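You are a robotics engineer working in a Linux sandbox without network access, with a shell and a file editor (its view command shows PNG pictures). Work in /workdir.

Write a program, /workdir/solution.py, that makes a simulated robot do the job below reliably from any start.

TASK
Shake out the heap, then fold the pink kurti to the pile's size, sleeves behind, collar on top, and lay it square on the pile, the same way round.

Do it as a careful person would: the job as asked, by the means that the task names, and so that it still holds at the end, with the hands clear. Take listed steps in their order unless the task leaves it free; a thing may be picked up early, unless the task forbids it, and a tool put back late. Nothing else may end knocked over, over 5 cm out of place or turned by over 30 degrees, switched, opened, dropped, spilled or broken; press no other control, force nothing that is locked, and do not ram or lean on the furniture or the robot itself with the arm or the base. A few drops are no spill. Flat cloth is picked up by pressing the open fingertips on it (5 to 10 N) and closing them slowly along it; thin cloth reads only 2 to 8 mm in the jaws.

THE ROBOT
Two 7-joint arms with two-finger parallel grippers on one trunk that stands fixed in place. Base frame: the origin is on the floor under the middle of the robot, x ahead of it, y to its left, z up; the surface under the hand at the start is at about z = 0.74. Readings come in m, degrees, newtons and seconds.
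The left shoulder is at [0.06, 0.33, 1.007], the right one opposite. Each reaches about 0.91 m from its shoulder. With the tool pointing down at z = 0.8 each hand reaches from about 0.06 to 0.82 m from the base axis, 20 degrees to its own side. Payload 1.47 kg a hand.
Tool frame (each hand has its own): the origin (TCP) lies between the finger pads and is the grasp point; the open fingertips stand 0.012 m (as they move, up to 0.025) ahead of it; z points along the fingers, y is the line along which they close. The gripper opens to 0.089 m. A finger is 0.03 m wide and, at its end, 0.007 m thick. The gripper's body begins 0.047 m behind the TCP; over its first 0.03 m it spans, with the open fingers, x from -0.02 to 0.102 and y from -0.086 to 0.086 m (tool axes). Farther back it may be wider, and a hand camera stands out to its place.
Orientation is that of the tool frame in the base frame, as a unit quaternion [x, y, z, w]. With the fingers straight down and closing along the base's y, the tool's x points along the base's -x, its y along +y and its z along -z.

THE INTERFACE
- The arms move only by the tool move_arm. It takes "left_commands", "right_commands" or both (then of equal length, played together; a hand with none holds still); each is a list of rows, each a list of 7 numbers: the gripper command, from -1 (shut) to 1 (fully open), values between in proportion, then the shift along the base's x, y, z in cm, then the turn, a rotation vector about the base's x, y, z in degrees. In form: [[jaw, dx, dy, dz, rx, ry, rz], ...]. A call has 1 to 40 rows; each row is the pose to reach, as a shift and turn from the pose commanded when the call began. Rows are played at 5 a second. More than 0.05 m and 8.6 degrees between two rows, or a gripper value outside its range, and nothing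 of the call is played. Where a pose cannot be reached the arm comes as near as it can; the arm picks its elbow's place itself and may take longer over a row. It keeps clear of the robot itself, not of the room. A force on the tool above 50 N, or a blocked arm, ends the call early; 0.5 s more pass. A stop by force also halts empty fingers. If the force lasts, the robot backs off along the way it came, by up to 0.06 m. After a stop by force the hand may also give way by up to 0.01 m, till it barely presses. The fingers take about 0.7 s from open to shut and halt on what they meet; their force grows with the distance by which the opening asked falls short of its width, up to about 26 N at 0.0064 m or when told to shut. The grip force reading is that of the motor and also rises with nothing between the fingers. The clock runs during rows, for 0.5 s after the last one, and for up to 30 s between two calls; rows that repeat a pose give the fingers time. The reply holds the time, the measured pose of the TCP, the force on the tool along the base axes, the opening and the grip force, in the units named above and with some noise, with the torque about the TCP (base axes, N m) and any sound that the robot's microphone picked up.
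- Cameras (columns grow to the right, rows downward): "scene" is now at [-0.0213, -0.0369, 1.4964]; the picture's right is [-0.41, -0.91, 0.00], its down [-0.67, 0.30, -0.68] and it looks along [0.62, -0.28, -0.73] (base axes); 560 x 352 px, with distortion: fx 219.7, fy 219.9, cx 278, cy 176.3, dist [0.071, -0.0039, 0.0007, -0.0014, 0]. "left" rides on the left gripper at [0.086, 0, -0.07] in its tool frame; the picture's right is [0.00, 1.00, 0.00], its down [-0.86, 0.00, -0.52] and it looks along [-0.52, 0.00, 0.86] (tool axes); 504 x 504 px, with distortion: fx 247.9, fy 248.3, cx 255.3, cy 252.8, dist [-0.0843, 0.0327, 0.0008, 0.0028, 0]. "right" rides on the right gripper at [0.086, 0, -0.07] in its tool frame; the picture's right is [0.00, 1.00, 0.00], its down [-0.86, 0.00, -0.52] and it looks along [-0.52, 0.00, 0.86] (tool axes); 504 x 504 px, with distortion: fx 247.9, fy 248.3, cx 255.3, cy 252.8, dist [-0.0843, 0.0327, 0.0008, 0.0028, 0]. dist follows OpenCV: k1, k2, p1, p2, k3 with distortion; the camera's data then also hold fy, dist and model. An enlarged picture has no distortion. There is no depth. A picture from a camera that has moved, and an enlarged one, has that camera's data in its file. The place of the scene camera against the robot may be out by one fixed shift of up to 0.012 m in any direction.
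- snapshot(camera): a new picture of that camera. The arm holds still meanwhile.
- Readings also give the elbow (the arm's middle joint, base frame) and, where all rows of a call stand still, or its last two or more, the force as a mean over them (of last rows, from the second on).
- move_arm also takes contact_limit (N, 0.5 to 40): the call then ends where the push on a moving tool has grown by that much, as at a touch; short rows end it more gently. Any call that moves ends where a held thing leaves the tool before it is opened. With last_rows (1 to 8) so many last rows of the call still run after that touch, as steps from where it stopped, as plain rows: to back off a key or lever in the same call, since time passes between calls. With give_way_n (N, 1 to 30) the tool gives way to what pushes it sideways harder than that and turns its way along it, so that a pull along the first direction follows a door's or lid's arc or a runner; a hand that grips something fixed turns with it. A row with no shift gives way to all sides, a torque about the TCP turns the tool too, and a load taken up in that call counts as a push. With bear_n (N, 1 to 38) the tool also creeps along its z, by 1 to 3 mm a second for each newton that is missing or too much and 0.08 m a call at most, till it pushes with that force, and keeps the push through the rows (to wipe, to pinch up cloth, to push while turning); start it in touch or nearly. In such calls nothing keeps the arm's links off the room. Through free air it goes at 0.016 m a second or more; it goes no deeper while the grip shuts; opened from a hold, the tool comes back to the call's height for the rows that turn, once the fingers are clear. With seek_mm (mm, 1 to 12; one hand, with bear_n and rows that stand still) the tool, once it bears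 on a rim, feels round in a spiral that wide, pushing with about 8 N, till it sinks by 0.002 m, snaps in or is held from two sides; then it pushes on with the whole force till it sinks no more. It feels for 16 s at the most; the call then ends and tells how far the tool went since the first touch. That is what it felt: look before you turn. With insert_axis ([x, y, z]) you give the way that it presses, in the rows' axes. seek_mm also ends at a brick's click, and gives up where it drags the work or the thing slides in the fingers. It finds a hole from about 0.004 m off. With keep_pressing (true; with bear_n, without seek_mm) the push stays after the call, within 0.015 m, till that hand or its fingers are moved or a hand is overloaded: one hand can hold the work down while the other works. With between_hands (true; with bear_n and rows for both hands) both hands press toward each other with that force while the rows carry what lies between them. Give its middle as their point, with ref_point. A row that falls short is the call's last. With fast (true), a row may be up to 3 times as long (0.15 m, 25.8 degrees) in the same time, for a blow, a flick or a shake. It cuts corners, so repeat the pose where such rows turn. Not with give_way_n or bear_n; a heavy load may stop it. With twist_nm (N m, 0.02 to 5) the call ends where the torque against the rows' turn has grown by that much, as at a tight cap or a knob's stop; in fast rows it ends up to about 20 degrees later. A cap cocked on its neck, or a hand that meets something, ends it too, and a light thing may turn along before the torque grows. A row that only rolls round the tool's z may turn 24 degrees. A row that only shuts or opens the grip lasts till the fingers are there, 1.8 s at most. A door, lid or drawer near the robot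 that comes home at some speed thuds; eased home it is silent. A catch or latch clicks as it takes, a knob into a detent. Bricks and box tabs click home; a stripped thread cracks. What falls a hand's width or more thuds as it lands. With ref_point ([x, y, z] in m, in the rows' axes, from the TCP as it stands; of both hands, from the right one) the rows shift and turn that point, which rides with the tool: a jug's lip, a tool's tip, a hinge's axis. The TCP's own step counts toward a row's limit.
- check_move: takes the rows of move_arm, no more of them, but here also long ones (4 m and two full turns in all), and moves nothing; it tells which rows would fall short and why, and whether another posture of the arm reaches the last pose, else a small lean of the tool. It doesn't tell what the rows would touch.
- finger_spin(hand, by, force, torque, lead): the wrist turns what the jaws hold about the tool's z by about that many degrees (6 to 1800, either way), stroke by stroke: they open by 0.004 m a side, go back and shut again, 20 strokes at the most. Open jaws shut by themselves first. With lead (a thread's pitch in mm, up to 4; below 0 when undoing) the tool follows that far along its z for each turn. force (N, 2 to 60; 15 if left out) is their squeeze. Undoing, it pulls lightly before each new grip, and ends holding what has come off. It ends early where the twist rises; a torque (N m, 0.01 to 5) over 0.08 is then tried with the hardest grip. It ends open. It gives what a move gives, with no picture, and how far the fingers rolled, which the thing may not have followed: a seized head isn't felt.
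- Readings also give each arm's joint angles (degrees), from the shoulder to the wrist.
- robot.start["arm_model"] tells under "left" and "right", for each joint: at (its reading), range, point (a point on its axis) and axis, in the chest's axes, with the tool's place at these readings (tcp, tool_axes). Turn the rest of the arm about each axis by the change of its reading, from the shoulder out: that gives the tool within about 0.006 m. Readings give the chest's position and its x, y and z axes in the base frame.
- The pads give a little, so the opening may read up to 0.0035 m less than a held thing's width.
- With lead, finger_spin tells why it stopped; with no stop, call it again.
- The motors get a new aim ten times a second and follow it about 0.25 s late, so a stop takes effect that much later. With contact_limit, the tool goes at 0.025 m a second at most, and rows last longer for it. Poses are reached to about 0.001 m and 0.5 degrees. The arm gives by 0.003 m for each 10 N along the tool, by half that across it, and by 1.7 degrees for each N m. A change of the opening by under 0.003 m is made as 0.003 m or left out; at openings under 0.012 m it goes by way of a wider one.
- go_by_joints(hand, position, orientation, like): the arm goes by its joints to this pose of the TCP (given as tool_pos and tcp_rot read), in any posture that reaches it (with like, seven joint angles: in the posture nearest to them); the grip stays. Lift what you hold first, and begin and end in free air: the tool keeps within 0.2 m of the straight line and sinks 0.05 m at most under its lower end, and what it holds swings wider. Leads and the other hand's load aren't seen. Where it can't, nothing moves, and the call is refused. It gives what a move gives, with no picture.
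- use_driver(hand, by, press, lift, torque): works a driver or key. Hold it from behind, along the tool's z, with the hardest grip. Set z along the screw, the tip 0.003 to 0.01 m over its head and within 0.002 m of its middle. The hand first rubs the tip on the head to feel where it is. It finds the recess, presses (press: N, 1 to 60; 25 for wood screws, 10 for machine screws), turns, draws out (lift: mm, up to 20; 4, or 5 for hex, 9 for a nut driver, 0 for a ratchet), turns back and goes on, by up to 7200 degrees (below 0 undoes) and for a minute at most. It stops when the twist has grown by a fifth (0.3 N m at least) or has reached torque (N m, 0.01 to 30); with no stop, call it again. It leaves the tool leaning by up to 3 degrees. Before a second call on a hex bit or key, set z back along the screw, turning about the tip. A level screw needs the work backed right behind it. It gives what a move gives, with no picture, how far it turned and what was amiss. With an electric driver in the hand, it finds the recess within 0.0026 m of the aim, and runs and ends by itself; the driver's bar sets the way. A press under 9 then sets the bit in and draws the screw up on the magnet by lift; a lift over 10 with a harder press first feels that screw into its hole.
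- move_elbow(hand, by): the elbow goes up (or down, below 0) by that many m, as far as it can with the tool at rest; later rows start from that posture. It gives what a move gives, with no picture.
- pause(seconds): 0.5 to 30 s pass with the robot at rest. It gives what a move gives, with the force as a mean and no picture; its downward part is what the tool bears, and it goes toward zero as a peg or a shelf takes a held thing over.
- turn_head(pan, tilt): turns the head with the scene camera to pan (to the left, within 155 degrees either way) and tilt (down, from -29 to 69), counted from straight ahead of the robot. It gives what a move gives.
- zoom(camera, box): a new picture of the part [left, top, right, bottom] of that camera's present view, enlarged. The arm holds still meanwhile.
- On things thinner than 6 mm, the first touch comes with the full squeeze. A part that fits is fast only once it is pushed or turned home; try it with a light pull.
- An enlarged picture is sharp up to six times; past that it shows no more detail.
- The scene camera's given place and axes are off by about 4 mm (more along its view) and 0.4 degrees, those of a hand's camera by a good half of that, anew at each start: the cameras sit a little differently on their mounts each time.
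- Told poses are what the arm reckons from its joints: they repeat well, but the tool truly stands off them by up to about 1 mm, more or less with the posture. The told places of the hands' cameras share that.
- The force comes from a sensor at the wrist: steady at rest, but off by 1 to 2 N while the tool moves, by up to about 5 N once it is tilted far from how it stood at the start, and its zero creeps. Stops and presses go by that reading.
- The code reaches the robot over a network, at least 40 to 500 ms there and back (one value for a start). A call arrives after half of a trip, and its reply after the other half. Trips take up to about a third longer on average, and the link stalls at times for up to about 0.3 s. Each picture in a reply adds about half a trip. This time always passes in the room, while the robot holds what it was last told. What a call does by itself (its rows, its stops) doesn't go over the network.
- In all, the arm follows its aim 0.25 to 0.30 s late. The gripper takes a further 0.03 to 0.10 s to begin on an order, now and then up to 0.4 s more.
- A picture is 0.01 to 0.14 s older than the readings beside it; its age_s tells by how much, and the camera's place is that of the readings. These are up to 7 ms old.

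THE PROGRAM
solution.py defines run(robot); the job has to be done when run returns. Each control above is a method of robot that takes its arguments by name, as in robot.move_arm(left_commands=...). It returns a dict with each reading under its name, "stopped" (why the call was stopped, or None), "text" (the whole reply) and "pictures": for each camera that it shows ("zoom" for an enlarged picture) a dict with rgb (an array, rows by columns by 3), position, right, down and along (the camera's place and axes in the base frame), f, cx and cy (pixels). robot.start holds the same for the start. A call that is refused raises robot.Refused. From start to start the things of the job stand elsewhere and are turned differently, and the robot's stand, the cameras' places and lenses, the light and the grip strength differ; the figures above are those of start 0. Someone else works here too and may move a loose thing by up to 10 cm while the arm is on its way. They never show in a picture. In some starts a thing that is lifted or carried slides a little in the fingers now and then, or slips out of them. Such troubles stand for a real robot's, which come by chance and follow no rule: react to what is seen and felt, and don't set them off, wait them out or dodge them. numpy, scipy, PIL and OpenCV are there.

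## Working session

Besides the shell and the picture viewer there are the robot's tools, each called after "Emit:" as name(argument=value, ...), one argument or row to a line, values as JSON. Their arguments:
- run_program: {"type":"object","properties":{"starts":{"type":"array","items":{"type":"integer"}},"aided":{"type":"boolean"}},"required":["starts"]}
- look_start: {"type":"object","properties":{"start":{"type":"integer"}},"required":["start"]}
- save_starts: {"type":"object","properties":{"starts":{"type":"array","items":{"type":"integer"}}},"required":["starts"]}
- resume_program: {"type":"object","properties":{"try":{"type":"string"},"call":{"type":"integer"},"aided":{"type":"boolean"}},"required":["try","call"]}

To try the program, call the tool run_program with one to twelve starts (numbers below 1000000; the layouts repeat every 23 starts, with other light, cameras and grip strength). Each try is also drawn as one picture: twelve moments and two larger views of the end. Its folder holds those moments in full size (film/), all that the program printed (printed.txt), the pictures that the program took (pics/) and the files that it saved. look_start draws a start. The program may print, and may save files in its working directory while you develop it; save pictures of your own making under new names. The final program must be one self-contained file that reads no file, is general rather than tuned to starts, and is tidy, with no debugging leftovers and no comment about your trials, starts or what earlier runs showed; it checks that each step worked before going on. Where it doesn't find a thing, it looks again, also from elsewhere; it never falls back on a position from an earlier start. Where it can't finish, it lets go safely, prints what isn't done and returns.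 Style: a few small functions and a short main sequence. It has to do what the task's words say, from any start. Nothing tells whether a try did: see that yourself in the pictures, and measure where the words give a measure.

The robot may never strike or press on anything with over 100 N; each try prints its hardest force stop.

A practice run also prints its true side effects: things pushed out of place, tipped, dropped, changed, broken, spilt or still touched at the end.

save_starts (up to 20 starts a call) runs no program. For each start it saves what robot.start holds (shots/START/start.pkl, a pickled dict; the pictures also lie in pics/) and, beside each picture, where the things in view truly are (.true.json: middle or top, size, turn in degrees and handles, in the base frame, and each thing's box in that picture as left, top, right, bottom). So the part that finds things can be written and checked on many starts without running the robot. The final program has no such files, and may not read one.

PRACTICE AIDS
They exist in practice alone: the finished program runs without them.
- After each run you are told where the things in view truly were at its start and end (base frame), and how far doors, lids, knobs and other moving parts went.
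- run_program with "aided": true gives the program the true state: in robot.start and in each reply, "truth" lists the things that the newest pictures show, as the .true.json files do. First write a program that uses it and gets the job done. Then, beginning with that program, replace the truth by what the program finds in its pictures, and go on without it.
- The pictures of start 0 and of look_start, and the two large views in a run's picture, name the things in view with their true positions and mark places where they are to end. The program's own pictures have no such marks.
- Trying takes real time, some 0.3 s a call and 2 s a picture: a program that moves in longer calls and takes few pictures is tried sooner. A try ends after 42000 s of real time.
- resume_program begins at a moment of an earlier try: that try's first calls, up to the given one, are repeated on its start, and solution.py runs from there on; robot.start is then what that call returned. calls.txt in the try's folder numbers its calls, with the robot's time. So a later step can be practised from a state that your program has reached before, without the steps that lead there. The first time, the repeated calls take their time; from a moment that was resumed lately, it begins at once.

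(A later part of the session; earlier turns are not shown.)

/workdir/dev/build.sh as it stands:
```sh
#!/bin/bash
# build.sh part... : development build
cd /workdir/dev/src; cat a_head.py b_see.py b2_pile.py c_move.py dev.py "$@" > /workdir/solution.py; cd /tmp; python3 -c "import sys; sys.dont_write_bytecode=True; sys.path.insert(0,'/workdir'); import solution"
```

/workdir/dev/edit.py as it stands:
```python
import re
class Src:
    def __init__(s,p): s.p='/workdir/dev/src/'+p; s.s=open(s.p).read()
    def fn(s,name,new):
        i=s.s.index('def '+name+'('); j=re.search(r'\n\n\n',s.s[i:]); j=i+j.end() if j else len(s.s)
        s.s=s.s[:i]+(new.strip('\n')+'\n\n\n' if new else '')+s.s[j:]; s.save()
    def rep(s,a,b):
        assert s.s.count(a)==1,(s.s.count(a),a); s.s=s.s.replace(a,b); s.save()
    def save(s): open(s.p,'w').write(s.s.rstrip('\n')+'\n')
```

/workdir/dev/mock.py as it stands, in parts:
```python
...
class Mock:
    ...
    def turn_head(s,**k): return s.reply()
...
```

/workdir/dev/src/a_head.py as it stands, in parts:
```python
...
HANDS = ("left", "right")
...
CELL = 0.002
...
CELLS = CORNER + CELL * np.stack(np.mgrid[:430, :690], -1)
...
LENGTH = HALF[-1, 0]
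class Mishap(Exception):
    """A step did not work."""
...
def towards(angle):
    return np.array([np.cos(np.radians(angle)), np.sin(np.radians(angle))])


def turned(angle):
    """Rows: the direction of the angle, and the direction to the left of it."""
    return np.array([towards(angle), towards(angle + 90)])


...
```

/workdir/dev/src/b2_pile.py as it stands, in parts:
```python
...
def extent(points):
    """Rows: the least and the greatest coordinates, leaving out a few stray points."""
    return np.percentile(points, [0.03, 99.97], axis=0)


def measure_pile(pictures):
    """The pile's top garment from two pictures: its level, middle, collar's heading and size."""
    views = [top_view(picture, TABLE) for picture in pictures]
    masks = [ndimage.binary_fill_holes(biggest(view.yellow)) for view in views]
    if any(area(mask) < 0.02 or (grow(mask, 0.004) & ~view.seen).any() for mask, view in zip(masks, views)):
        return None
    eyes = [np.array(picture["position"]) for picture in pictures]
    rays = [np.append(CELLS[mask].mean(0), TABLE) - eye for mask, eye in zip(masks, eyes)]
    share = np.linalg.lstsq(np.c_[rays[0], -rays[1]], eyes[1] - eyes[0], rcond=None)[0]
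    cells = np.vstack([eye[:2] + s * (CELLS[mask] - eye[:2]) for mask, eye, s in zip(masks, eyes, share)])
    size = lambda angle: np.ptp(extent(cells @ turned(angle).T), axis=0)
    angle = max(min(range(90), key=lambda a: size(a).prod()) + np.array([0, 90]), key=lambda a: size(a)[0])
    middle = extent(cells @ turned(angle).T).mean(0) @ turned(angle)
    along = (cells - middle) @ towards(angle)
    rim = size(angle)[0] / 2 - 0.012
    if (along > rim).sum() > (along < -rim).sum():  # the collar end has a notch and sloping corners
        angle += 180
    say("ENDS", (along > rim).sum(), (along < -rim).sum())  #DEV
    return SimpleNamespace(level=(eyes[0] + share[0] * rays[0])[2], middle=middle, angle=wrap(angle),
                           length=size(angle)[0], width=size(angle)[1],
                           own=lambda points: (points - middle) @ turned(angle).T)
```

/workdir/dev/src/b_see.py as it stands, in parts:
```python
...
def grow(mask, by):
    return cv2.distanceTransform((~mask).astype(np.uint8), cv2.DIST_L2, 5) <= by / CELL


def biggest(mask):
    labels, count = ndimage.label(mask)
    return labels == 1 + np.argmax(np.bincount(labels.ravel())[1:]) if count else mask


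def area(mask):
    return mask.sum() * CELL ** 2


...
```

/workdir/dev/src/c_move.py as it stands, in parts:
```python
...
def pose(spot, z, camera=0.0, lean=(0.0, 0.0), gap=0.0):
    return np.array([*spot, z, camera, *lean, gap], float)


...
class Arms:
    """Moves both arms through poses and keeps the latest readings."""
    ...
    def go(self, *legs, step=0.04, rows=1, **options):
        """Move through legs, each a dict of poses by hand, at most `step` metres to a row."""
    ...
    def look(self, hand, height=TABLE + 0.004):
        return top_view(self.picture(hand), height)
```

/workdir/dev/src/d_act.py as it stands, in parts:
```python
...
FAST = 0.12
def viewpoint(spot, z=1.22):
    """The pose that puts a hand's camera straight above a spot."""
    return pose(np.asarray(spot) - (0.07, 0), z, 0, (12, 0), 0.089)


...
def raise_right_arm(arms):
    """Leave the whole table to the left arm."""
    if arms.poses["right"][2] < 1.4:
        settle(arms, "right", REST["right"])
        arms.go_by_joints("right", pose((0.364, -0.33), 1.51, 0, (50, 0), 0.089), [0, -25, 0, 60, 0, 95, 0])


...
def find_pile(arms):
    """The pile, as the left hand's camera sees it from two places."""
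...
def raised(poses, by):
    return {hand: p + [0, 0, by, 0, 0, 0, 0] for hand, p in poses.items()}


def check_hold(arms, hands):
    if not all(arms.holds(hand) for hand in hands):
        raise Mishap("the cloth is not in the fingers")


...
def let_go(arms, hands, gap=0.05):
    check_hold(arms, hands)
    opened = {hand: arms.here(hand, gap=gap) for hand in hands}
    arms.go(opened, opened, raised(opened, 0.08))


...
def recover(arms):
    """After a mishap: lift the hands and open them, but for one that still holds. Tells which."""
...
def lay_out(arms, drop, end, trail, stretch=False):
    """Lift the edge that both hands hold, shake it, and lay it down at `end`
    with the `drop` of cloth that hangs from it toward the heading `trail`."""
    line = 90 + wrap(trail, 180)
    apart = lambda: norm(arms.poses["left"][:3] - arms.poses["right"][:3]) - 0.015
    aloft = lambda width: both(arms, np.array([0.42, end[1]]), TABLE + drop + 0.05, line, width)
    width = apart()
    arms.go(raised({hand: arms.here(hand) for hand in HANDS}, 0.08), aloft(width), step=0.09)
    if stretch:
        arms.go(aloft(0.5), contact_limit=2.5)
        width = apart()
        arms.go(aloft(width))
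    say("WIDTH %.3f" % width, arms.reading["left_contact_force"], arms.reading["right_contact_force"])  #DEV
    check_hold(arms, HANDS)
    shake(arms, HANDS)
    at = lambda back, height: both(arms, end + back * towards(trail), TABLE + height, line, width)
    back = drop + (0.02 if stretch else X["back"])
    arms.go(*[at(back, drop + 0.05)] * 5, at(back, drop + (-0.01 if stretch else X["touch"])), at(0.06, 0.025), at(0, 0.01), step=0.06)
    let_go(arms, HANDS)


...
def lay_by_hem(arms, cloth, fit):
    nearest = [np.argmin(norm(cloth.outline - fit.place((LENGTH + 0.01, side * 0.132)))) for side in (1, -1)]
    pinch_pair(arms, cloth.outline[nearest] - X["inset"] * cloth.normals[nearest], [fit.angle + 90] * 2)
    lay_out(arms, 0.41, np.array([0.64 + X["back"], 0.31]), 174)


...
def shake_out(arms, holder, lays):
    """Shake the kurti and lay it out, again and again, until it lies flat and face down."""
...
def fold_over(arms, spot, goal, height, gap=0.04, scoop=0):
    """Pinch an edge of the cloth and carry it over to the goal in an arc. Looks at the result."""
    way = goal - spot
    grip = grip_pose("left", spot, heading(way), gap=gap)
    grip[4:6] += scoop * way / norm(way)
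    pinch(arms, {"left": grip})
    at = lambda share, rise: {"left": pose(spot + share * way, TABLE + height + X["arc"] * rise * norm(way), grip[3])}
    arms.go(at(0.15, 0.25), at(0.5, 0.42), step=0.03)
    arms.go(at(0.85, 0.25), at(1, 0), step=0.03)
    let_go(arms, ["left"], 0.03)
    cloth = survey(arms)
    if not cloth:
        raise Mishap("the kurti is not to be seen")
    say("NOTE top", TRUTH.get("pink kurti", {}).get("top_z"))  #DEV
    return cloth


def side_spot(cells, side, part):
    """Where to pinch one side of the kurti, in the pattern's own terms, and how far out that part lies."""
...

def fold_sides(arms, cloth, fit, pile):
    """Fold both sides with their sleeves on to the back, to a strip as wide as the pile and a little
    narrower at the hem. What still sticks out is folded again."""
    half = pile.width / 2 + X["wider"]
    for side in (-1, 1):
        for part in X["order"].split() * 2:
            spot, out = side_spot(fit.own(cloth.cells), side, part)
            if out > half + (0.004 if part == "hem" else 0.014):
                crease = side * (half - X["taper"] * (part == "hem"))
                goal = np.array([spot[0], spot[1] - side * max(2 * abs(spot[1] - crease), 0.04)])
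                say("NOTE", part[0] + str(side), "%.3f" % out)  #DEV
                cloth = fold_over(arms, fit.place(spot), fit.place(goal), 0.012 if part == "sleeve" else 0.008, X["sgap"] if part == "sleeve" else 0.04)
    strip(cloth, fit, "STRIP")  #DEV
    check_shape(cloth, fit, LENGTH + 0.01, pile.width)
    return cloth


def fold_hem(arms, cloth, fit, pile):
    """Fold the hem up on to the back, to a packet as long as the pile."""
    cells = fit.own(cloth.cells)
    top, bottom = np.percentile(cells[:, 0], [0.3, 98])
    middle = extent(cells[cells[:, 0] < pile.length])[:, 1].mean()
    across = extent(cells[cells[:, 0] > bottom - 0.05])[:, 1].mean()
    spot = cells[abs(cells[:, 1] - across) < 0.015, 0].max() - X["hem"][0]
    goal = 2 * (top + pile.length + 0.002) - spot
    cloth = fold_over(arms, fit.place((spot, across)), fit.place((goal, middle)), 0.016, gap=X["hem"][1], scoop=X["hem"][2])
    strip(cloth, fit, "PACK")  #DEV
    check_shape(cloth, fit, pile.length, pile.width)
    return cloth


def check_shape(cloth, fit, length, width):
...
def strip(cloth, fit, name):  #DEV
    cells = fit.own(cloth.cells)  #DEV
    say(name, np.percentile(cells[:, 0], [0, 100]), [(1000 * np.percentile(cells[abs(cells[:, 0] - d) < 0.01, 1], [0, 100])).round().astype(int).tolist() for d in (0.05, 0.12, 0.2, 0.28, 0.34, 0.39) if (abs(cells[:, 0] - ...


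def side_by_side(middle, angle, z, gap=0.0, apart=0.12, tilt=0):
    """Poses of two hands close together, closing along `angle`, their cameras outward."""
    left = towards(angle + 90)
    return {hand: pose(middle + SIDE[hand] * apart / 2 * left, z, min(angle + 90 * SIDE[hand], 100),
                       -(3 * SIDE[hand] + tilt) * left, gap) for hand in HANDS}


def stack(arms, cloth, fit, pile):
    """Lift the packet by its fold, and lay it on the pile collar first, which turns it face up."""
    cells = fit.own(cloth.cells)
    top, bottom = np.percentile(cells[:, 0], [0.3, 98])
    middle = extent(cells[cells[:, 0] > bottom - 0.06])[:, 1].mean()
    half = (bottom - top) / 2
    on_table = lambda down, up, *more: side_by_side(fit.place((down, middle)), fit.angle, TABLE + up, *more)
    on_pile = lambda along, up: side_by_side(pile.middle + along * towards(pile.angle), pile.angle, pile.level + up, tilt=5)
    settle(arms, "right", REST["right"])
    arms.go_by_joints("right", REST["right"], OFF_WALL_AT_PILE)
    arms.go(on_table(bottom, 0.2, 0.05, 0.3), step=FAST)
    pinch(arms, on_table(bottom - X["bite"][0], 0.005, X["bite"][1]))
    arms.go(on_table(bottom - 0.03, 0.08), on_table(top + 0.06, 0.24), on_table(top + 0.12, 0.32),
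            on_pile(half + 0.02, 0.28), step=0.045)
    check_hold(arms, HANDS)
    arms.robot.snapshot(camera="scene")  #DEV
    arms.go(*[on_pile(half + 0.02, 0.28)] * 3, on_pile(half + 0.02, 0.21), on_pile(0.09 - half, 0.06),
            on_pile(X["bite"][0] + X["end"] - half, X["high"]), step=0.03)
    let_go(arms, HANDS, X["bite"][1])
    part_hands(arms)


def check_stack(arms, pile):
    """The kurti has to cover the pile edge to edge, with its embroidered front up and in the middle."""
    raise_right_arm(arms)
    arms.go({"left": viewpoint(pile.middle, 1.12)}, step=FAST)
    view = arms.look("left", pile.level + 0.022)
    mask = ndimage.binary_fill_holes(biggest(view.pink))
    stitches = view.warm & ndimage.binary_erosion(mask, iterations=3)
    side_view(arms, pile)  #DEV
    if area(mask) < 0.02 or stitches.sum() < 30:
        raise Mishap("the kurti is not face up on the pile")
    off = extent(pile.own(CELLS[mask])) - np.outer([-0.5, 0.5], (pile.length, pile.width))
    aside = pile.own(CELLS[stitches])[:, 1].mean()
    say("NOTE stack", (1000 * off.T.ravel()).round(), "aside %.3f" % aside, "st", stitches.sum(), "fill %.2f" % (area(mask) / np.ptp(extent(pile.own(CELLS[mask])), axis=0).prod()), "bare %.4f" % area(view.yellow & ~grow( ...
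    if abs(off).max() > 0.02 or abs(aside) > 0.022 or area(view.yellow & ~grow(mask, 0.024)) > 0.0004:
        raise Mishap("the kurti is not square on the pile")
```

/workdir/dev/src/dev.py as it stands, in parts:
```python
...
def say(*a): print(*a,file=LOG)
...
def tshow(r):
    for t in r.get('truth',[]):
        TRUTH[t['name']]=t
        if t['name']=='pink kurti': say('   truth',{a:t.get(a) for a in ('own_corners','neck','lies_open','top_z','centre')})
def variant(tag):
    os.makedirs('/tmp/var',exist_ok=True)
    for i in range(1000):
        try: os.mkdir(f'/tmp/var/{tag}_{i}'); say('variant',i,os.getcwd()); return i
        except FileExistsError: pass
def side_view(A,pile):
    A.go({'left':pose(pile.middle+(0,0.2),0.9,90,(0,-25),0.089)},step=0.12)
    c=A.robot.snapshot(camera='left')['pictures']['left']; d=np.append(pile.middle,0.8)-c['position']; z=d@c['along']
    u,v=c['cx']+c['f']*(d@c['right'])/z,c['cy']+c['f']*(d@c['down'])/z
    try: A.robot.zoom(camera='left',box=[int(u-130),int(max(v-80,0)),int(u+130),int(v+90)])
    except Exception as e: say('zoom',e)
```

```bash
cd /workdir/dev; cp src/d_act.py src/d_act_019.bak; python3 - <<'E'
from edit import Src
s=Src('d_act.py')
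s.rep('''    back = drop + (0.02 if stretch else X["back"])
    arms.go(*[at(back, drop + 0.05)] * 5, at(back, drop + (-0.01 if stretch else X["touch"])), at(0.06, 0.025), at(0, 0.01), step=0.06)''',
'''    back, touch = (drop + 0.02, drop - 0.01) if stretch else (drop + 0.04, drop + 0.02)
    arms.go(*[at(back, drop + 0.05)] * 5, at(back, touch), at(0.06, 0.025), at(0, 0.01), step=0.06)''')
s.rep('X["inset"]','0.012')
s.rep('0.64 + X["back"]','0.68')
s.rep('X["arc"] * rise','rise')
s.fn('fold_sides','''
def fold_sides(arms, cloth, fit, pile):
    """Fold both sides with their sleeves on to the back, to a strip as wide as the pile and a little
    narrower at the hem. What still sticks out is folded again."""
    half = pile.width / 2
    for side in (-1, 1):
        for part in ("sleeve", "hem") * 2:
            spot, out = side_spot(fit.own(cloth.cells), side, part)
            crease, slack, height, gap = (half, 0.014, 0.012, 0.03) if part == "sleeve" else (half - 0.018, 0.004, 0.008, 0.04)
            if out > half + slack:
                goal = spot - (0, side * max(2 * abs(side * spot[1] - crease), 0.04))
                say("NOTE", part[0] + str(side), "%.3f" % out)  #DEV
                cloth = fold_over(arms, fit.place(spot), fit.place(goal), height, gap)
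    strip(cloth, fit, "STRIP")  #DEV
    check_shape(fit.own(cloth.cells), (LENGTH + 0.01, pile.width - 0.01), 0.025)
    return cloth
''')
s.fn('fold_hem','''
def fold_hem(arms, cloth, fit, pile):
    """Fold the hem up on to the back, to a packet as long as the pile."""
    cells = fit.own(cloth.cells)
    top, bottom = np.percentile(cells[:, 0], [0.3, 98])
    middle = extent(cells[cells[:, 0] < pile.length])[:, 1].mean()
    across = extent(cells[cells[:, 0] > bottom - 0.05])[:, 1].mean()
    spot = cells[abs(cells[:, 1] - across) < 0.015, 0].max() - X["hem"][0]
    goal = 2 * (top + pile.length - 0.008) - spot
    cloth = fold_over(arms, fit.place((spot, across)), fit.place((goal, middle)), 0.016, gap=X["hem"][1], scoop=X["hem"][2])
    strip(cloth, fit, "PACK")  #DEV
    check_shape(-fit.own(cloth.cells), (pile.length - 0.008, pile.width - 0.008), 0.02)
    return cloth
''')
s.fn('check_shape','''
def check_shape(cells, size, slack):
    """The cells, counted toward the collar, have to fill a rectangle of that size."""
    found = np.ptp(extent(cells), axis=0)
    say("NOTE shape", (1000 * (found - size)).round(), "fill %.2f" % (len(cells) * CELL ** 2 / found.prod()), "bulge %.0f" % (1000 * bulge(cells)))  #DEV
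    if abs(found - size).max() > slack or len(cells) * CELL ** 2 < 0.8 * found.prod():
        raise Mishap("the fold is not square or not of the pile's size")


def bulge(cells):
    """How far anything sticks out of the sides or the near end of a packet."""
    out = []
    for axis, sign in ((1, 1), (1, -1), (0, -1)):
        bands = ((cells[:, 1 - axis] - cells[:, 1 - axis].min()) / 0.008).astype(int)
        edge = ndimage.maximum(sign * cells[:, axis], bands, np.unique(bands))
        out.append(np.max(edge) - np.median(edge))
    return max(out)
''')
s.rep('''on_pile = lambda along, up: side_by_side(pile.middle + along * towards(pile.angle), pile.angle, pile.level + up, tilt=5)''',
'''on_pile = lambda along, up, gap=0: side_by_side(pile.place((along, 0.004)), pile.angle, pile.level + up, gap, tilt=5)''')
s.rep('''    let_go(arms, HANDS, X["bite"][1])
''','''    check_hold(arms, HANDS)
    end = X["bite"][0] + X["end"] - half
    opened = on_pile(end, X["high"], X["bite"][1])
    arms.go(opened, opened, *([on_pile(end - X["brush"], X["high"], X["bite"][1])] if X["brush"] else []), on_pile(end - X["brush"], 0.12, X["bite"][1]), step=0.02)
''')
s.fn('check_stack','''
def pat(arms, pile):
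    """Press the packet flat along its fold and over the sleeves."""
    for along in X["pats"]:
        for across in (-0.022, 0.022):
            above = {"left": pose(pile.place((along, across)), pile.level + 0.065, pile.angle, gap=0.089)}
            arms.go(raised(above, 0.02), above, step=FAST)
            arms.go(raised(above, -0.07), contact_limit=8)
            say("NOTE z%.0f" % (1000 * (arms.poses["left"][2] - pile.level)))  #DEV
            arms.go(above)


def check_stack(arms, pile):
    """The kurti has to cover the pile edge to edge, with its embroidered front up and in the middle."""
    arms.go({"left": viewpoint(pile.middle, 1.12)}, step=FAST)
    view = arms.look("left", pile.level + 0.03)
    mask = ndimage.binary_fill_holes(biggest(view.pink))
    stitches = view.warm & ndimage.binary_erosion(mask, iterations=3)
    side_view(arms, pile)  #DEV
    if area(mask) < 0.02 or stitches.sum() < 30:
        raise Mishap("the kurti is not face up on the pile")
    cells = pile.own(CELLS[mask])
    overhang = extent(cells) * [[-1], [1]] - np.array([pile.length, pile.width]) / 2
    aside = pile.own(CELLS[stitches])[:, 1].mean() - extent(cells)[:, 1].mean()
    say("NOTE stack", (1000 * overhang.T.ravel()).round(), "aside %.3f" % aside, "bare %.4f" % area(view.yellow & ~grow(mask, 0.024)), "top", TRUTH.get("pink kurti", {}).get("top_z"), TRUTH.get("pink kurti", {}).get("centre", [0] * 3)[2])  #DEV
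    check_shape(cells, (pile.length, pile.width), 0.022)
    if (overhang.max() > 0.015 or overhang.min() < -0.02 or bulge(cells) > 0.014 or abs(aside) > 0.018
            or area(view.yellow & ~grow(mask, 0.024)) > 0.0004):
        raise Mishap("the kurti is not square on the pile")
''')
p=Src('b2_pile.py')
p.rep('''                           length=size(angle)[0], width=size(angle)[1],
''','''                           length=size(angle)[0] + 0.01, width=size(angle)[1] + 0.008,  # with the rounded edges
                           place=lambda points: middle + np.asarray(points) @ turned(angle),
''')
E
cat > src/e20.py <<'E'


def stroke(arms,pile):
    for across in (-0.022,0.022):
        at=lambda along,up:{'left':pose(pile.place((along,across)),pile.level+up,pile.angle,gap=0.089)}
        arms.go(at(-0.03,0.09),step=FAST); arms.go(at(-0.04,0.05),at(-0.06,X['stroke']),at(-0.125,X['stroke']),at(-0.125,0.08),step=0.015)
def measure(arms,pile,name):
    say('NOTE |',name)
    try: check_stack(arms,pile)
    except Mishap as e: say('NOTE FAIL')
def run(robot):
    v=variant('e20'); arms=Arms(robot); tshow(robot.start); robot.turn_head(pan=0,tilt=50)
    X.update(hem=[(0.03,0.05,6),(0.026,0.05,8)][v//6%2],bite=[(0.014,0.05),(0.01,0.04)][v%2],end=0.008,high=0.04,brush=[0,0.03,0.045][v//2%3],
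             pats=(-0.095,-0.06,0.03),stroke=[0.036,0.028][(v+v//2)%2],tmax=900); say('X',X)
    lays=[]; done=0
    for attempt in range(6):
        try:
            cloth,fit=shake_out(arms,recover(arms) if attempt else None,lays)
            pile=find_pile(arms)
            cloth=fold_hem(arms,fold_sides(arms,cloth,fit,pile),fit,pile)
            pile=find_pile(arms)
            stack(arms,cloth,fit,pile); raise_right_arm(arms)
            measure(arms,pile,'laid')
            if done: pat(arms,pile); measure(arms,pile,'pat'); say('NOTE DONE'); return
            stroke(arms,pile); measure(arms,pile,'stroke')
            pat(arms,pile); measure(arms,pile,'pat')
            done=1; X['tmax']=arms.reading['t']+260
            if arms.reading['t']>520: return
            raise Mishap('again')
        except (Mishap,robot.Refused) as e:
            say('MISHAP',e); lays+=['mishap']*bool(lays)
            if arms.reading['t']>X['tmax']: return
        except Exception: say('CRASH',traceback.format_exc()); return
E
./build.sh d_act.py e20.py; cd ..; cat dev/mock.py; rm -rf /tmp/var/e20_*
```

```text
import sys,os,pickle,json,numpy as np,cv2,importlib.util
from scipy.spatial.transform import Rotation as Rot
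sys.path.insert(0,'/workdir/dev'); import geo,kin
class Refused(Exception): pass
class Mock:
    Refused=Refused
    def __init__(s,S,start=0,shapes=None):
        s.S=S; s.start=pickle.load(open(f'/workdir/shots/{start}/start.pkl','rb')); s.r=dict(s.start); s.t=0; s.shapes=shapes; s.n=0
        s.truth=s.start['truth']=json.load(open(f'/workdir/shots/{start}/pics/000_scene.true.json'))['things']
        s.q={h:np.array(s.r[h+'_joint angles']) for h in S.HANDS}
    def reply(s): s.r=dict(s.r,t=round(s.t,1),text='',stopped=None,pictures={}); return s.r
    def turn_head(s,**k): return s.reply()
    def zoom(s,**k): return {}
    def pause(s,seconds): s.t+=seconds; return s.reply()
    def move_elbow(s,**k): return s.reply()
    def go_by_joints(s,hand,position,orientation,like=None):
        s.q[hand],e=kin.ik(hand,np.array(position),Rot.from_quat(orientation).as_matrix(),like,200)
        s.r=dict(s.r); s.r[hand+'_joint angles']=list(s.q[hand]); s.r[hand+'_tool_pos']=list(position); s.r[hand+'_tcp_rot']=list(orientation); s.t+=2; return s.reply()
    def move_arm(s,fast=False,**k):
        json.dumps(k); s.r=dict(s.r); m=3 if fast else 1
        assert not(fast and 'bear_n' in k)
        for h in s.S.HANDS:
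            if h+'_commands' not in k: continue
            rows=np.array(k[h+'_commands'])
            if k.get('contact_limit',9)<5: rows=rows[:1]
            pass; assert len(rows)<=40 and abs(rows[:,0]).max()<=1
            p0=np.array(s.r[h+'_tool_pos']); R0=Rot.from_quat(s.r[h+'_tcp_rot']); p,R=p0,R0
            for row in rows:
                p1=p0+row[1:4]/100; R1=Rot.from_rotvec(row[4:],degrees=True)*R0
                d=np.linalg.norm(p1-p); a=np.degrees((R1*R.inv()).magnitude())
                if d>0.05*m or a>8.6*m: print('ROW LIMIT',h,round(d,3),round(a,1),fast,sys._getframe(3).f_code.co_name)
                p,R=p1,R1
                s.q[h],e=kin.ik(h,p,R.as_matrix(),s.q[h],20)
                if h=='right':
                    pts=kin.fk(h,s.q[h],True)[2]
                    if min(pts[3][1],pts[5][1])<-0.35: print('WALL',p.round(2),pts[3].round(2),pts[5].round(2),s.q[h].round(),sys._getframe(3).f_code.co_name)
                if e>0.004: print('REACH',h,p.round(2),round(e,3),s.q[h].round(),sys._getframe(3).f_code.co_name)
            s.r[h+'_tool_pos']=list(p); s.r[h+'_tcp_rot']=list(R.as_quat()); s.r[h+'_opening']=max(0.004,(rows[-1,0]+1)/2*0.089); s.r[h+'_grip_force']=20.; s.r[h+'_joint angles']=list(s.q[h])
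        s.t+=0.2*len(rows)+0.8
        return s.reply()
    def snapshot(s,camera):
        if camera=='scene': return {}
        R=Rot.from_quat(s.r[camera+'_tcp_rot']); c=dict(s.start['pictures'][camera]); S=s.S
        c['position']=s.r[camera+'_tool_pos']+R.apply([0.086,0,-0.07]); c['right'],c['down'],c['along']=R.apply([[0,1,0],[-0.856,0,-0.517],[-0.517,0,0.856]])
        im=np.full((504,504,3),190,np.uint8)
        def poly(pts,col,z=0.744):
            pts=np.array(pts); pts=np.vstack([np.linspace(a,b,12) for a,b in zip(pts,np.roll(pts,-1,0))])
            uv=geo.project(c,np.c_[pts,np.full(len(pts),z)]); uv=uv[uv[:,0]>-5000]
            if len(uv)>2: cv2.fillPoly(im,[uv.astype(np.int32)],col)
        k,y=s.truth[0],s.truth[1]
        T=S.turned(y['yaw']+90); box=np.array([(-.115,-.095),(.1,-.095),(.115,-.05),(.115,.05),(.1,.095),(-.115,.095)])
        poly(y['centre'][:2]+box@T,(200,150,30),0.782); poly(y['centre'][:2]+np.array([(.06,-.04),(.11,-.05),(.11,.05),(.06,.04)])@T,(150,110,20),0.782)
        s.n+=1; s.t+=0.3
        for sh in s.shapes(s,camera,sys._getframe(2)): poly(sh,(170,50,85))
        if getattr(s,'up',0): s.up=0; poly([(0.6,0.29),(0.6,0.31),(0.55,0.31),(0.55,0.29)],(210,160,90))
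        return dict(pictures={camera:dict(c,rgb=im)},truth=s.truth)
def shapes(s,camera,frame):
    names=[]
    while frame: names.append(frame.f_code.co_name); frame=frame.f_back
    k=s.truth[0]; y=s.truth[1]; c=np.array(k['centre'][:2]); H=s.S.HALF; T=s.S.turned; W=np.vstack([H,H[-2:0:-1]*(1,-1)])
    rect=lambda L:np.array([(0,-.095),(L,-.095),(L,.095),(0,.095)])
    if 'find_pile' in names: return []
    if 'search' in names: return [[np.array(k['own_corners'][2][:2])-(0.015,0),c+(0,-0.08),c+(0.08,0),c+(0,0.08)]]
    if 'lay_by_corners' in names: return [[(0.42,0.45),(0.5,0.3),(0.42,0.05),(0.36,0.3)]]
    if 'check_stack' in names: return [(rect(0.229)-(0.115,0))@T(y['yaw']+90)+y['centre'][:2]]
    if 'fold_hem' in names: return [rect(0.225)@T(-6)+(0.24,0.33)]
    if 'fold_sides' in names:
        s.folds=getattr(s,'folds',0)+1
        if s.folds%4==0: return [rect(0.43)@T(-6)+(0.24,0.33)]
    else:
        s.surveys=getattr(s,'surveys',0)+1
        if s.surveys==1: return [[(0.33,0.61),(0.28,0.11),(0.45,0.17),(0.61,0.44)]]
        if s.surveys==2: return [np.maximum(W,(0.13,-1))@T(-6)+(0.18,0.37)]
    return [W@T(-6)+(0.24,0.33)]
if __name__=='__main__':
    os.makedirs('/tmp/mock',exist_ok=True); os.chdir('/tmp/mock'); sys.dont_write_bytecode=True
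    for v in map(int,sys.argv[1:]):
        sp=importlib.util.spec_from_file_location('sol','/workdir/solution.py'); S=importlib.util.module_from_spec(sp); sp.loader.exec_module(S)
        S.variant=lambda tag:v
        m=Mock(S,v%23,shapes); S.run(m); print('variant',v,'t',round(m.t)); os.system("grep -A12 -E 'CRASH' log.txt; grep -E 'MISHAP|FIT|FLAT|PILE|NOTE s' log.txt")
```

```bash
cd /workdir; python3 dev/mock.py 2 5 2>&1 | cut -c1-150 | head -30; rm -rf /tmp/var/e20_*
```

```text
FLAT 141 [0.78  0.786 0.    0.   ] body 0.538 out -0.246 0.217 st 0
FIT corners collar 0.41 139 False hem 0.72 -31 False
FLAT -5 [0.825 0.411 0.524 0.   ] body 0.715 out -0.243 0.252 st 0
FIT apex collar 0.33 1 False hem 0.98 -6 False
FLAT -6 [0.975 0.981 0.97  0.981] body 1.000 out -0.248 0.248 st 0
PILE 0.7818 [ 0.402 -0.091] 1.0 0.242 0.201 true ([0.401, -0.092, 0.771], 1.0)
NOTE s-1 0.248
NOTE s-1 0.248
NOTE shape [-2.  3.] fill 0.99 bulge 2
NOTE shape [-5.  1.] fill 0.99 bulge 2
PILE 0.7818 [ 0.402 -0.091] 1.0 0.242 0.201 true ([0.401, -0.092, 0.771], 1.0)
MISHAP again
FLAT -6 [0.975 0.981 0.97  0.981] body 1.000 out -0.248 0.248 st 0
PILE 0.7818 [ 0.402 -0.091] 1.0 0.242 0.201 true ([0.401, -0.092, 0.771], 1.0)
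NOTE s-1 0.248
NOTE s-1 0.248
NOTE shape [-2.  3.] fill 0.99 bulge 2
NOTE shape [-5.  1.] fill 0.99 bulge 2
PILE 0.7818 [ 0.402 -0.091] 1.0 0.242 0.201 true ([0.401, -0.092, 0.771], 1.0)
FLAT 141 [0.78  0.786 0.    0.   ] body 0.538 out -0.246 0.217 st 0
FIT corners collar 0.41 139 False hem 0.72 -31 False
FLAT -5 [0.825 0.411 0.524 0.   ] body 0.715 out -0.243 0.252 st 0
FIT apex collar 0.33 1 False hem 0.98 -6 False
FLAT -6 [0.975 0.981 0.97  0.981] body 1.000 out -0.248 0.248 st 0
PILE 0.7812 [ 0.443 -0.079] 26.0 0.242 0.201 true ([0.443, -0.08, 0.771], 26.0)
NOTE s-1 0.248
NOTE s-1 0.248
NOTE shape [-2.  3.] fill 0.99 bulge 2
NOTE shape [-6.  1.] fill 0.99 bulge 2
PILE 0.7812 [ 0.443 -0.079] 26.0 0.242 0.201 true ([0.443, -0.08, 0.771], 26.0)
```

Emit:
run_program(
  starts=[0,4,5,8,10,13,14,15,18,19,20,22],
  aided=true,
)

```text
start 0: the program ran to its end; ended at 626 s after 298 calls; force stops 0; side effects: none; picture: runs/020_start0/film.png
truly, at the start (base frame, m): pink kurti middle [0.662, -0.377, 0.772], its own corners (two of the hem, then the upper outer ends) [[0.661, -0.298, 0.741], [0.666, -0.371, 0.741], [0.562, -0.422, 0.741], [0.742, -0.326, 0.741]], the middle of its top edge [0.636, -0.46, 0.745], 21% lying open; folded yellow kurti middle [0.389, -0.077, 0.771], turned -81.0 degrees; folded green kurti middle [0.4, -0.066, 0.75], turned -83.0 degrees
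truly, at the end (base frame, m): pink kurti middle [0.37, -0.078, 0.793], its own corners (two of the hem, then the upper outer ends) [[0.462, -0.018, 0.789], [0.464, -0.109, 0.788], [0.405, -0.119, 0.793], [0.383, -0.001, 0.792]], the middle of its top edge [0.486, -0.049, 0.783], 28% lying open; folded yellow kurti middle [0.389, -0.077, 0.771], turned -81.0 degrees; folded green kurti middle [0.4, -0.066, 0.75], turned -83.0 degrees

start 4: the program ran to its end; ended at 550 s after 249 calls; force stops 0; side effects: none; picture: runs/020_start4/film.png
truly, at the start (base frame, m): pink kurti middle [0.69, -0.316, 0.772], its own corners (two of the hem, then the upper outer ends) [[0.668, -0.239, 0.741], [0.692, -0.308, 0.741], [0.604, -0.385, 0.741], [0.753, -0.245, 0.741]], the middle of its top edge [0.686, -0.403, 0.745], 20% lying open; folded yellow kurti middle [0.4, -0.147, 0.771], turned -59.0 degrees; folded green kurti middle [0.406, -0.142, 0.75], turned -62.0 degrees
truly, at the end (base frame, m): pink kurti middle [0.5, 0.349, 0.745], its own corners (two of the hem, then the upper outer ends) [[0.68, 0.158, 0.742], [0.659, 0.448, 0.742], [0.495, 0.498, 0.741], [0.337, 0.152, 0.747]], the middle of its top edge [0.31, 0.405, 0.742], 84% lying open; reel holder middle [0.78, 0.59, 0.763], turned -90.0 degrees; pearl thread middle [0.657, 0.663, 0.745]; teal end bead middle [0.585, 0.761, 0.749], turned 90.0 degrees; folded green kurti middle [0.406, -0.142, 0.75], turned -62.0 degrees; folded yellow kurti middle [0.4, -0.147, 0.771], turned -59.0 degrees

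start 5: the program ran to its end; ended at 752 s after 347 calls; force stops 0; side effects: none; picture: runs/020_start5/film.png
truly, at the start (base frame, m): pink kurti middle [0.686, -0.347, 0.772], its own corners (two of the hem, then the upper outer ends) [[0.666, -0.27, 0.741], [0.688, -0.34, 0.741], [0.599, -0.415, 0.741], [0.75, -0.278, 0.741]], the middle of its top edge [0.68, -0.434, 0.745], 21% lying open; folded yellow kurti middle [0.443, -0.08, 0.771], turned -64.0 degrees; folded green kurti middle [0.45, -0.075, 0.75], turned -67.0 degrees
truly, at the end (base frame, m): pink kurti middle [0.416, -0.083, 0.792], its own corners (two of the hem, then the upper outer ends) [[0.451, 0.018, 0.785], [0.49, -0.124, 0.789], [0.503, -0.1, 0.789], [0.433, -0.029, 0.79]], the middle of its top edge [0.528, -0.015, 0.783], 32% lying open; folded yellow kurti middle [0.443, -0.081, 0.771], turned -64.0 degrees; folded green kurti middle [0.45, -0.075, 0.75], turned -67.0 degrees

start 8: the program ran to its end; ended at 642 s after 300 calls; force stops 0; side effects: none; picture: runs/020_start8/film.png
truly, at the start (base frame, m): pink kurti middle [0.656, -0.368, 0.772], its own corners (two of the hem, then the upper outer ends) [[0.662, -0.289, 0.741], [0.66, -0.362, 0.741], [0.552, -0.404, 0.741], [0.739, -0.323, 0.741]], the middle of its top edge [0.623, -0.448, 0.745], 21% lying open; folded yellow kurti middle [0.449, -0.1, 0.771], turned -62.0 degrees; folded green kurti middle [0.456, -0.096, 0.75], turned -65.0 degrees
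truly, at the end (base frame, m): pink kurti middle [0.443, -0.107, 0.793], its own corners (two of the hem, then the upper outer ends) [[0.484, 0.005, 0.787], [0.544, -0.121, 0.784], [0.509, -0.146, 0.792], [0.433, -0.018, 0.797]], the middle of its top edge [0.55, -0.051, 0.783], 31% lying open; folded yellow kurti middle [0.449, -0.1, 0.771], turned -62.0 degrees; folded green kurti middle [0.456, -0.096, 0.75], turned -65.0 degrees

start 10: the program ran to its end; ended at 658 s after 310 calls; force stops 0; side effects: none; picture: runs/020_start10/film.png
truly, at the start (base frame, m): pink kurti middle [0.663, -0.378, 0.772], its own corners (two of the hem, then the upper outer ends) [[0.656, -0.299, 0.741], [0.667, -0.371, 0.741], [0.567, -0.431, 0.741], [0.738, -0.32, 0.741]], the middle of its top edge [0.644, -0.462, 0.745], 20% lying open; folded yellow kurti middle [0.433, -0.093, 0.771], turned -109.0 degrees; folded green kurti middle [0.442, -0.091, 0.75], turned -111.0 degrees
truly, at the end (base frame, m): pink kurti middle [0.424, -0.086, 0.793], its own corners (two of the hem, then the upper outer ends) [[0.538, -0.02, 0.777], [0.463, -0.185, 0.787], [0.44, -0.154, 0.795], [0.488, -0.055, 0.794]], the middle of its top edge [0.541, -0.121, 0.783], 31% lying open; folded yellow kurti middle [0.433, -0.093, 0.771], turned -109.0 degrees; folded green kurti middle [0.442, -0.091, 0.75], turned -111.0 degrees

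start 13: the program ran to its end; ended at 743 s after 323 calls; force stops 0; side effects: none; picture: runs/020_start13/film.png
truly, at the start (base frame, m): pink kurti middle [0.607, -0.357, 0.772], its own corners (two of the hem, then the upper outer ends) [[0.605, -0.278, 0.741], [0.611, -0.351, 0.741], [0.507, -0.404, 0.741], [0.686, -0.305, 0.741]], the middle of its top edge [0.582, -0.441, 0.745], 21% lying open; folded yellow kurti middle [0.444, -0.09, 0.771], turned -82.0 degrees; folded green kurti middle [0.455, -0.079, 0.75], turned -85.0 degrees
truly, at the end (base frame, m): pink kurti middle [0.429, -0.098, 0.795], its own corners (two of the hem, then the upper outer ends) [[0.422, -0.004, 0.794], [0.531, -0.151, 0.789], [0.471, -0.091, 0.805], [0.481, -0.056, 0.791]], the middle of its top edge [0.552, -0.084, 0.783], 29% lying open; folded yellow kurti middle [0.444, -0.09, 0.771], turned -82.0 degrees; folded green kurti middle [0.455, -0.079, 0.75], turned -85.0 degrees

start 14: the program ran to its end; ended at 621 s after 299 calls; force stops 0; side effects: none; picture: runs/020_start14/film.png
truly, at the start (base frame, m): pink kurti middle [0.672, -0.365, 0.772], its own corners (two of the hem, then the upper outer ends) [[0.659, -0.286, 0.741], [0.674, -0.358, 0.741], [0.579, -0.425, 0.741], [0.742, -0.302, 0.741]], the middle of its top edge [0.658, -0.451, 0.745], 21% lying open; folded yellow kurti middle [0.434, -0.116, 0.771], turned -103.0 degrees; folded green kurti middle [0.444, -0.116, 0.75], turned -106.0 degrees
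truly, at the end (base frame, m): pink kurti middle [0.432, -0.113, 0.793], its own corners (two of the hem, then the upper outer ends) [[0.524, -0.075, 0.788], [0.49, -0.181, 0.789], [0.456, -0.165, 0.795], [0.493, -0.069, 0.791]], the middle of its top edge [0.551, -0.149, 0.771], 29% lying open; folded yellow kurti middle [0.434, -0.116, 0.771], turned -103.0 degrees; folded green kurti middle [0.444, -0.116, 0.75], turned -106.0 degrees

start 15: the program ran to its end; ended at 579 s after 261 calls; force stops 0; side effects: none; picture: runs/020_start15/film.png
truly, at the start (base frame, m): pink kurti middle [0.697, -0.318, 0.772], its own corners (two of the hem, then the upper outer ends) [[0.693, -0.238, 0.741], [0.701, -0.311, 0.741], [0.599, -0.367, 0.741], [0.774, -0.263, 0.741]], the middle of its top edge [0.675, -0.402, 0.745], 20% lying open; folded yellow kurti middle [0.438, -0.096, 0.771], turned -80.0 degrees; folded green kurti middle [0.449, -0.084, 0.75], turned -82.0 degrees
truly, at the end (base frame, m): pink kurti middle [0.292, -0.122, 0.793], its own corners (two of the hem, then the upper outer ends) [[0.325, -0.003, 0.761], [0.404, -0.187, 0.783], [0.322, -0.159, 0.791], [0.303, -0.062, 0.795]], the middle of its top edge [0.404, -0.089, 0.783], 30% lying open; folded yellow kurti middle [0.334, -0.117, 0.771], turned -80.0 degrees; folded green kurti middle [0.346, -0.106, 0.75], turned -83.0 degrees

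start 18: the program ran to its end; ended at 761 s after 321 calls; force stops 0; side effects: none; picture: runs/020_start18/film.png
truly, at the start (base frame, m): pink kurti middle [0.676, -0.282, 0.772], its own corners (two of the hem, then the upper outer ends) [[0.652, -0.207, 0.741], [0.678, -0.275, 0.741], [0.593, -0.355, 0.741], [0.737, -0.21, 0.741]], the middle of its top edge [0.675, -0.369, 0.745], 20% lying open; folded yellow kurti middle [0.446, -0.096, 0.771], turned -100.0 degrees; folded green kurti middle [0.456, -0.099, 0.75], turned -102.0 degrees
truly, at the end (base frame, m): pink kurti middle [0.414, -0.086, 0.793], its own corners (two of the hem, then the upper outer ends) [[0.505, -0.018, 0.783], [0.501, -0.165, 0.785], [0.42, -0.138, 0.791], [0.468, -0.019, 0.796]], the middle of its top edge [0.537, -0.103, 0.783], 29% lying open; folded yellow kurti middle [0.446, -0.097, 0.771], turned -99.0 degrees; folded green kurti middle [0.456, -0.099, 0.75], turned -102.0 degrees

start 19: the program ran to its end; ended at 636 s after 275 calls; force stops 0; side effects: none; picture: runs/020_start19/film.png
truly, at the start (base frame, m): pink kurti middle [0.644, -0.366, 0.772], its own corners (two of the hem, then the upper outer ends) [[0.652, -0.287, 0.741], [0.648, -0.36, 0.741], [0.539, -0.4, 0.741], [0.728, -0.324, 0.741]], the middle of its top edge [0.608, -0.446, 0.745], 21% lying open; folded yellow kurti middle [0.36, -0.107, 0.771], turned -91.0 degrees; folded green kurti middle [0.37, -0.105, 0.75], turned -94.0 degrees
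truly, at the end (base frame, m): pink kurti middle [0.364, 0.367, 0.748], its own corners (two of the hem, then the upper outer ends) [[0.323, 0.181, 0.747], [0.455, 0.194, 0.742], [0.444, 0.541, 0.75], [0.534, 0.378, 0.744]], the middle of its top edge [0.355, 0.544, 0.746], 51% lying open; folded yellow kurti middle [0.36, -0.107, 0.771], turned -91.0 degrees; folded green kurti middle [0.37, -0.105, 0.75], turned -94.0 degrees; teal end bead middle [0.585, 0.761, 0.749], turned 90.0 degrees; pearl thread middle [0.657, 0.663, 0.745]

start 20: the program ran to its end; ended at 618 s after 286 calls; force stops 0; side effects: none; picture: runs/020_start20/film.png
truly, at the start (base frame, m): pink kurti middle [0.674, -0.382, 0.772], its own corners (two of the hem, then the upper outer ends) [[0.671, -0.303, 0.741], [0.678, -0.375, 0.741], [0.575, -0.43, 0.741], [0.752, -0.328, 0.741]], the middle of its top edge [0.65, -0.465, 0.745], 21% lying open; folded yellow kurti middle [0.344, -0.082, 0.771], turned -95.0 degrees; folded green kurti middle [0.354, -0.084, 0.75], turned -97.0 degrees
truly, at the end (base frame, m): pink kurti middle [0.358, 0.318, 0.752], its own corners (two of the hem, then the upper outer ends) [[0.377, 0.554, 0.756], [0.466, 0.462, 0.742], [0.424, 0.18, 0.746], [0.401, 0.263, 0.741]], the middle of its top edge [0.278, 0.123, 0.743], 46% lying open; folded yellow kurti middle [0.344, -0.082, 0.771], turned -95.0 degrees; folded green kurti middle [0.354, -0.084, 0.75], turned -97.0 degrees; teal end bead middle [0.585, 0.761, 0.749], turned 90.0 degrees; pearl thread middle [0.657, 0.663, 0.745]

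start 22: the program ran to its end; ended at 619 s after 266 calls; force stops 0; side effects: none; picture: runs/020_start22/film.png
truly, at the start (base frame, m): pink kurti middle [0.672, -0.329, 0.772], its own corners (two of the hem, then the upper outer ends) [[0.66, -0.25, 0.741], [0.675, -0.322, 0.741], [0.578, -0.387, 0.741], [0.743, -0.267, 0.741]], the middle of its top edge [0.657, -0.415, 0.745], 20% lying open; folded yellow kurti middle [0.396, -0.14, 0.771], turned -103.0 degrees; folded green kurti middle [0.405, -0.14, 0.75], turned -106.0 degrees
truly, at the end (base frame, m): pink kurti middle [0.395, 0.337, 0.755], its own corners (two of the hem, then the upper outer ends) [[0.294, 0.359, 0.744], [0.374, 0.23, 0.763], [0.393, 0.29, 0.749], [0.396, 0.396, 0.759]], the middle of its top edge [0.289, 0.343, 0.742], 24% lying open
```

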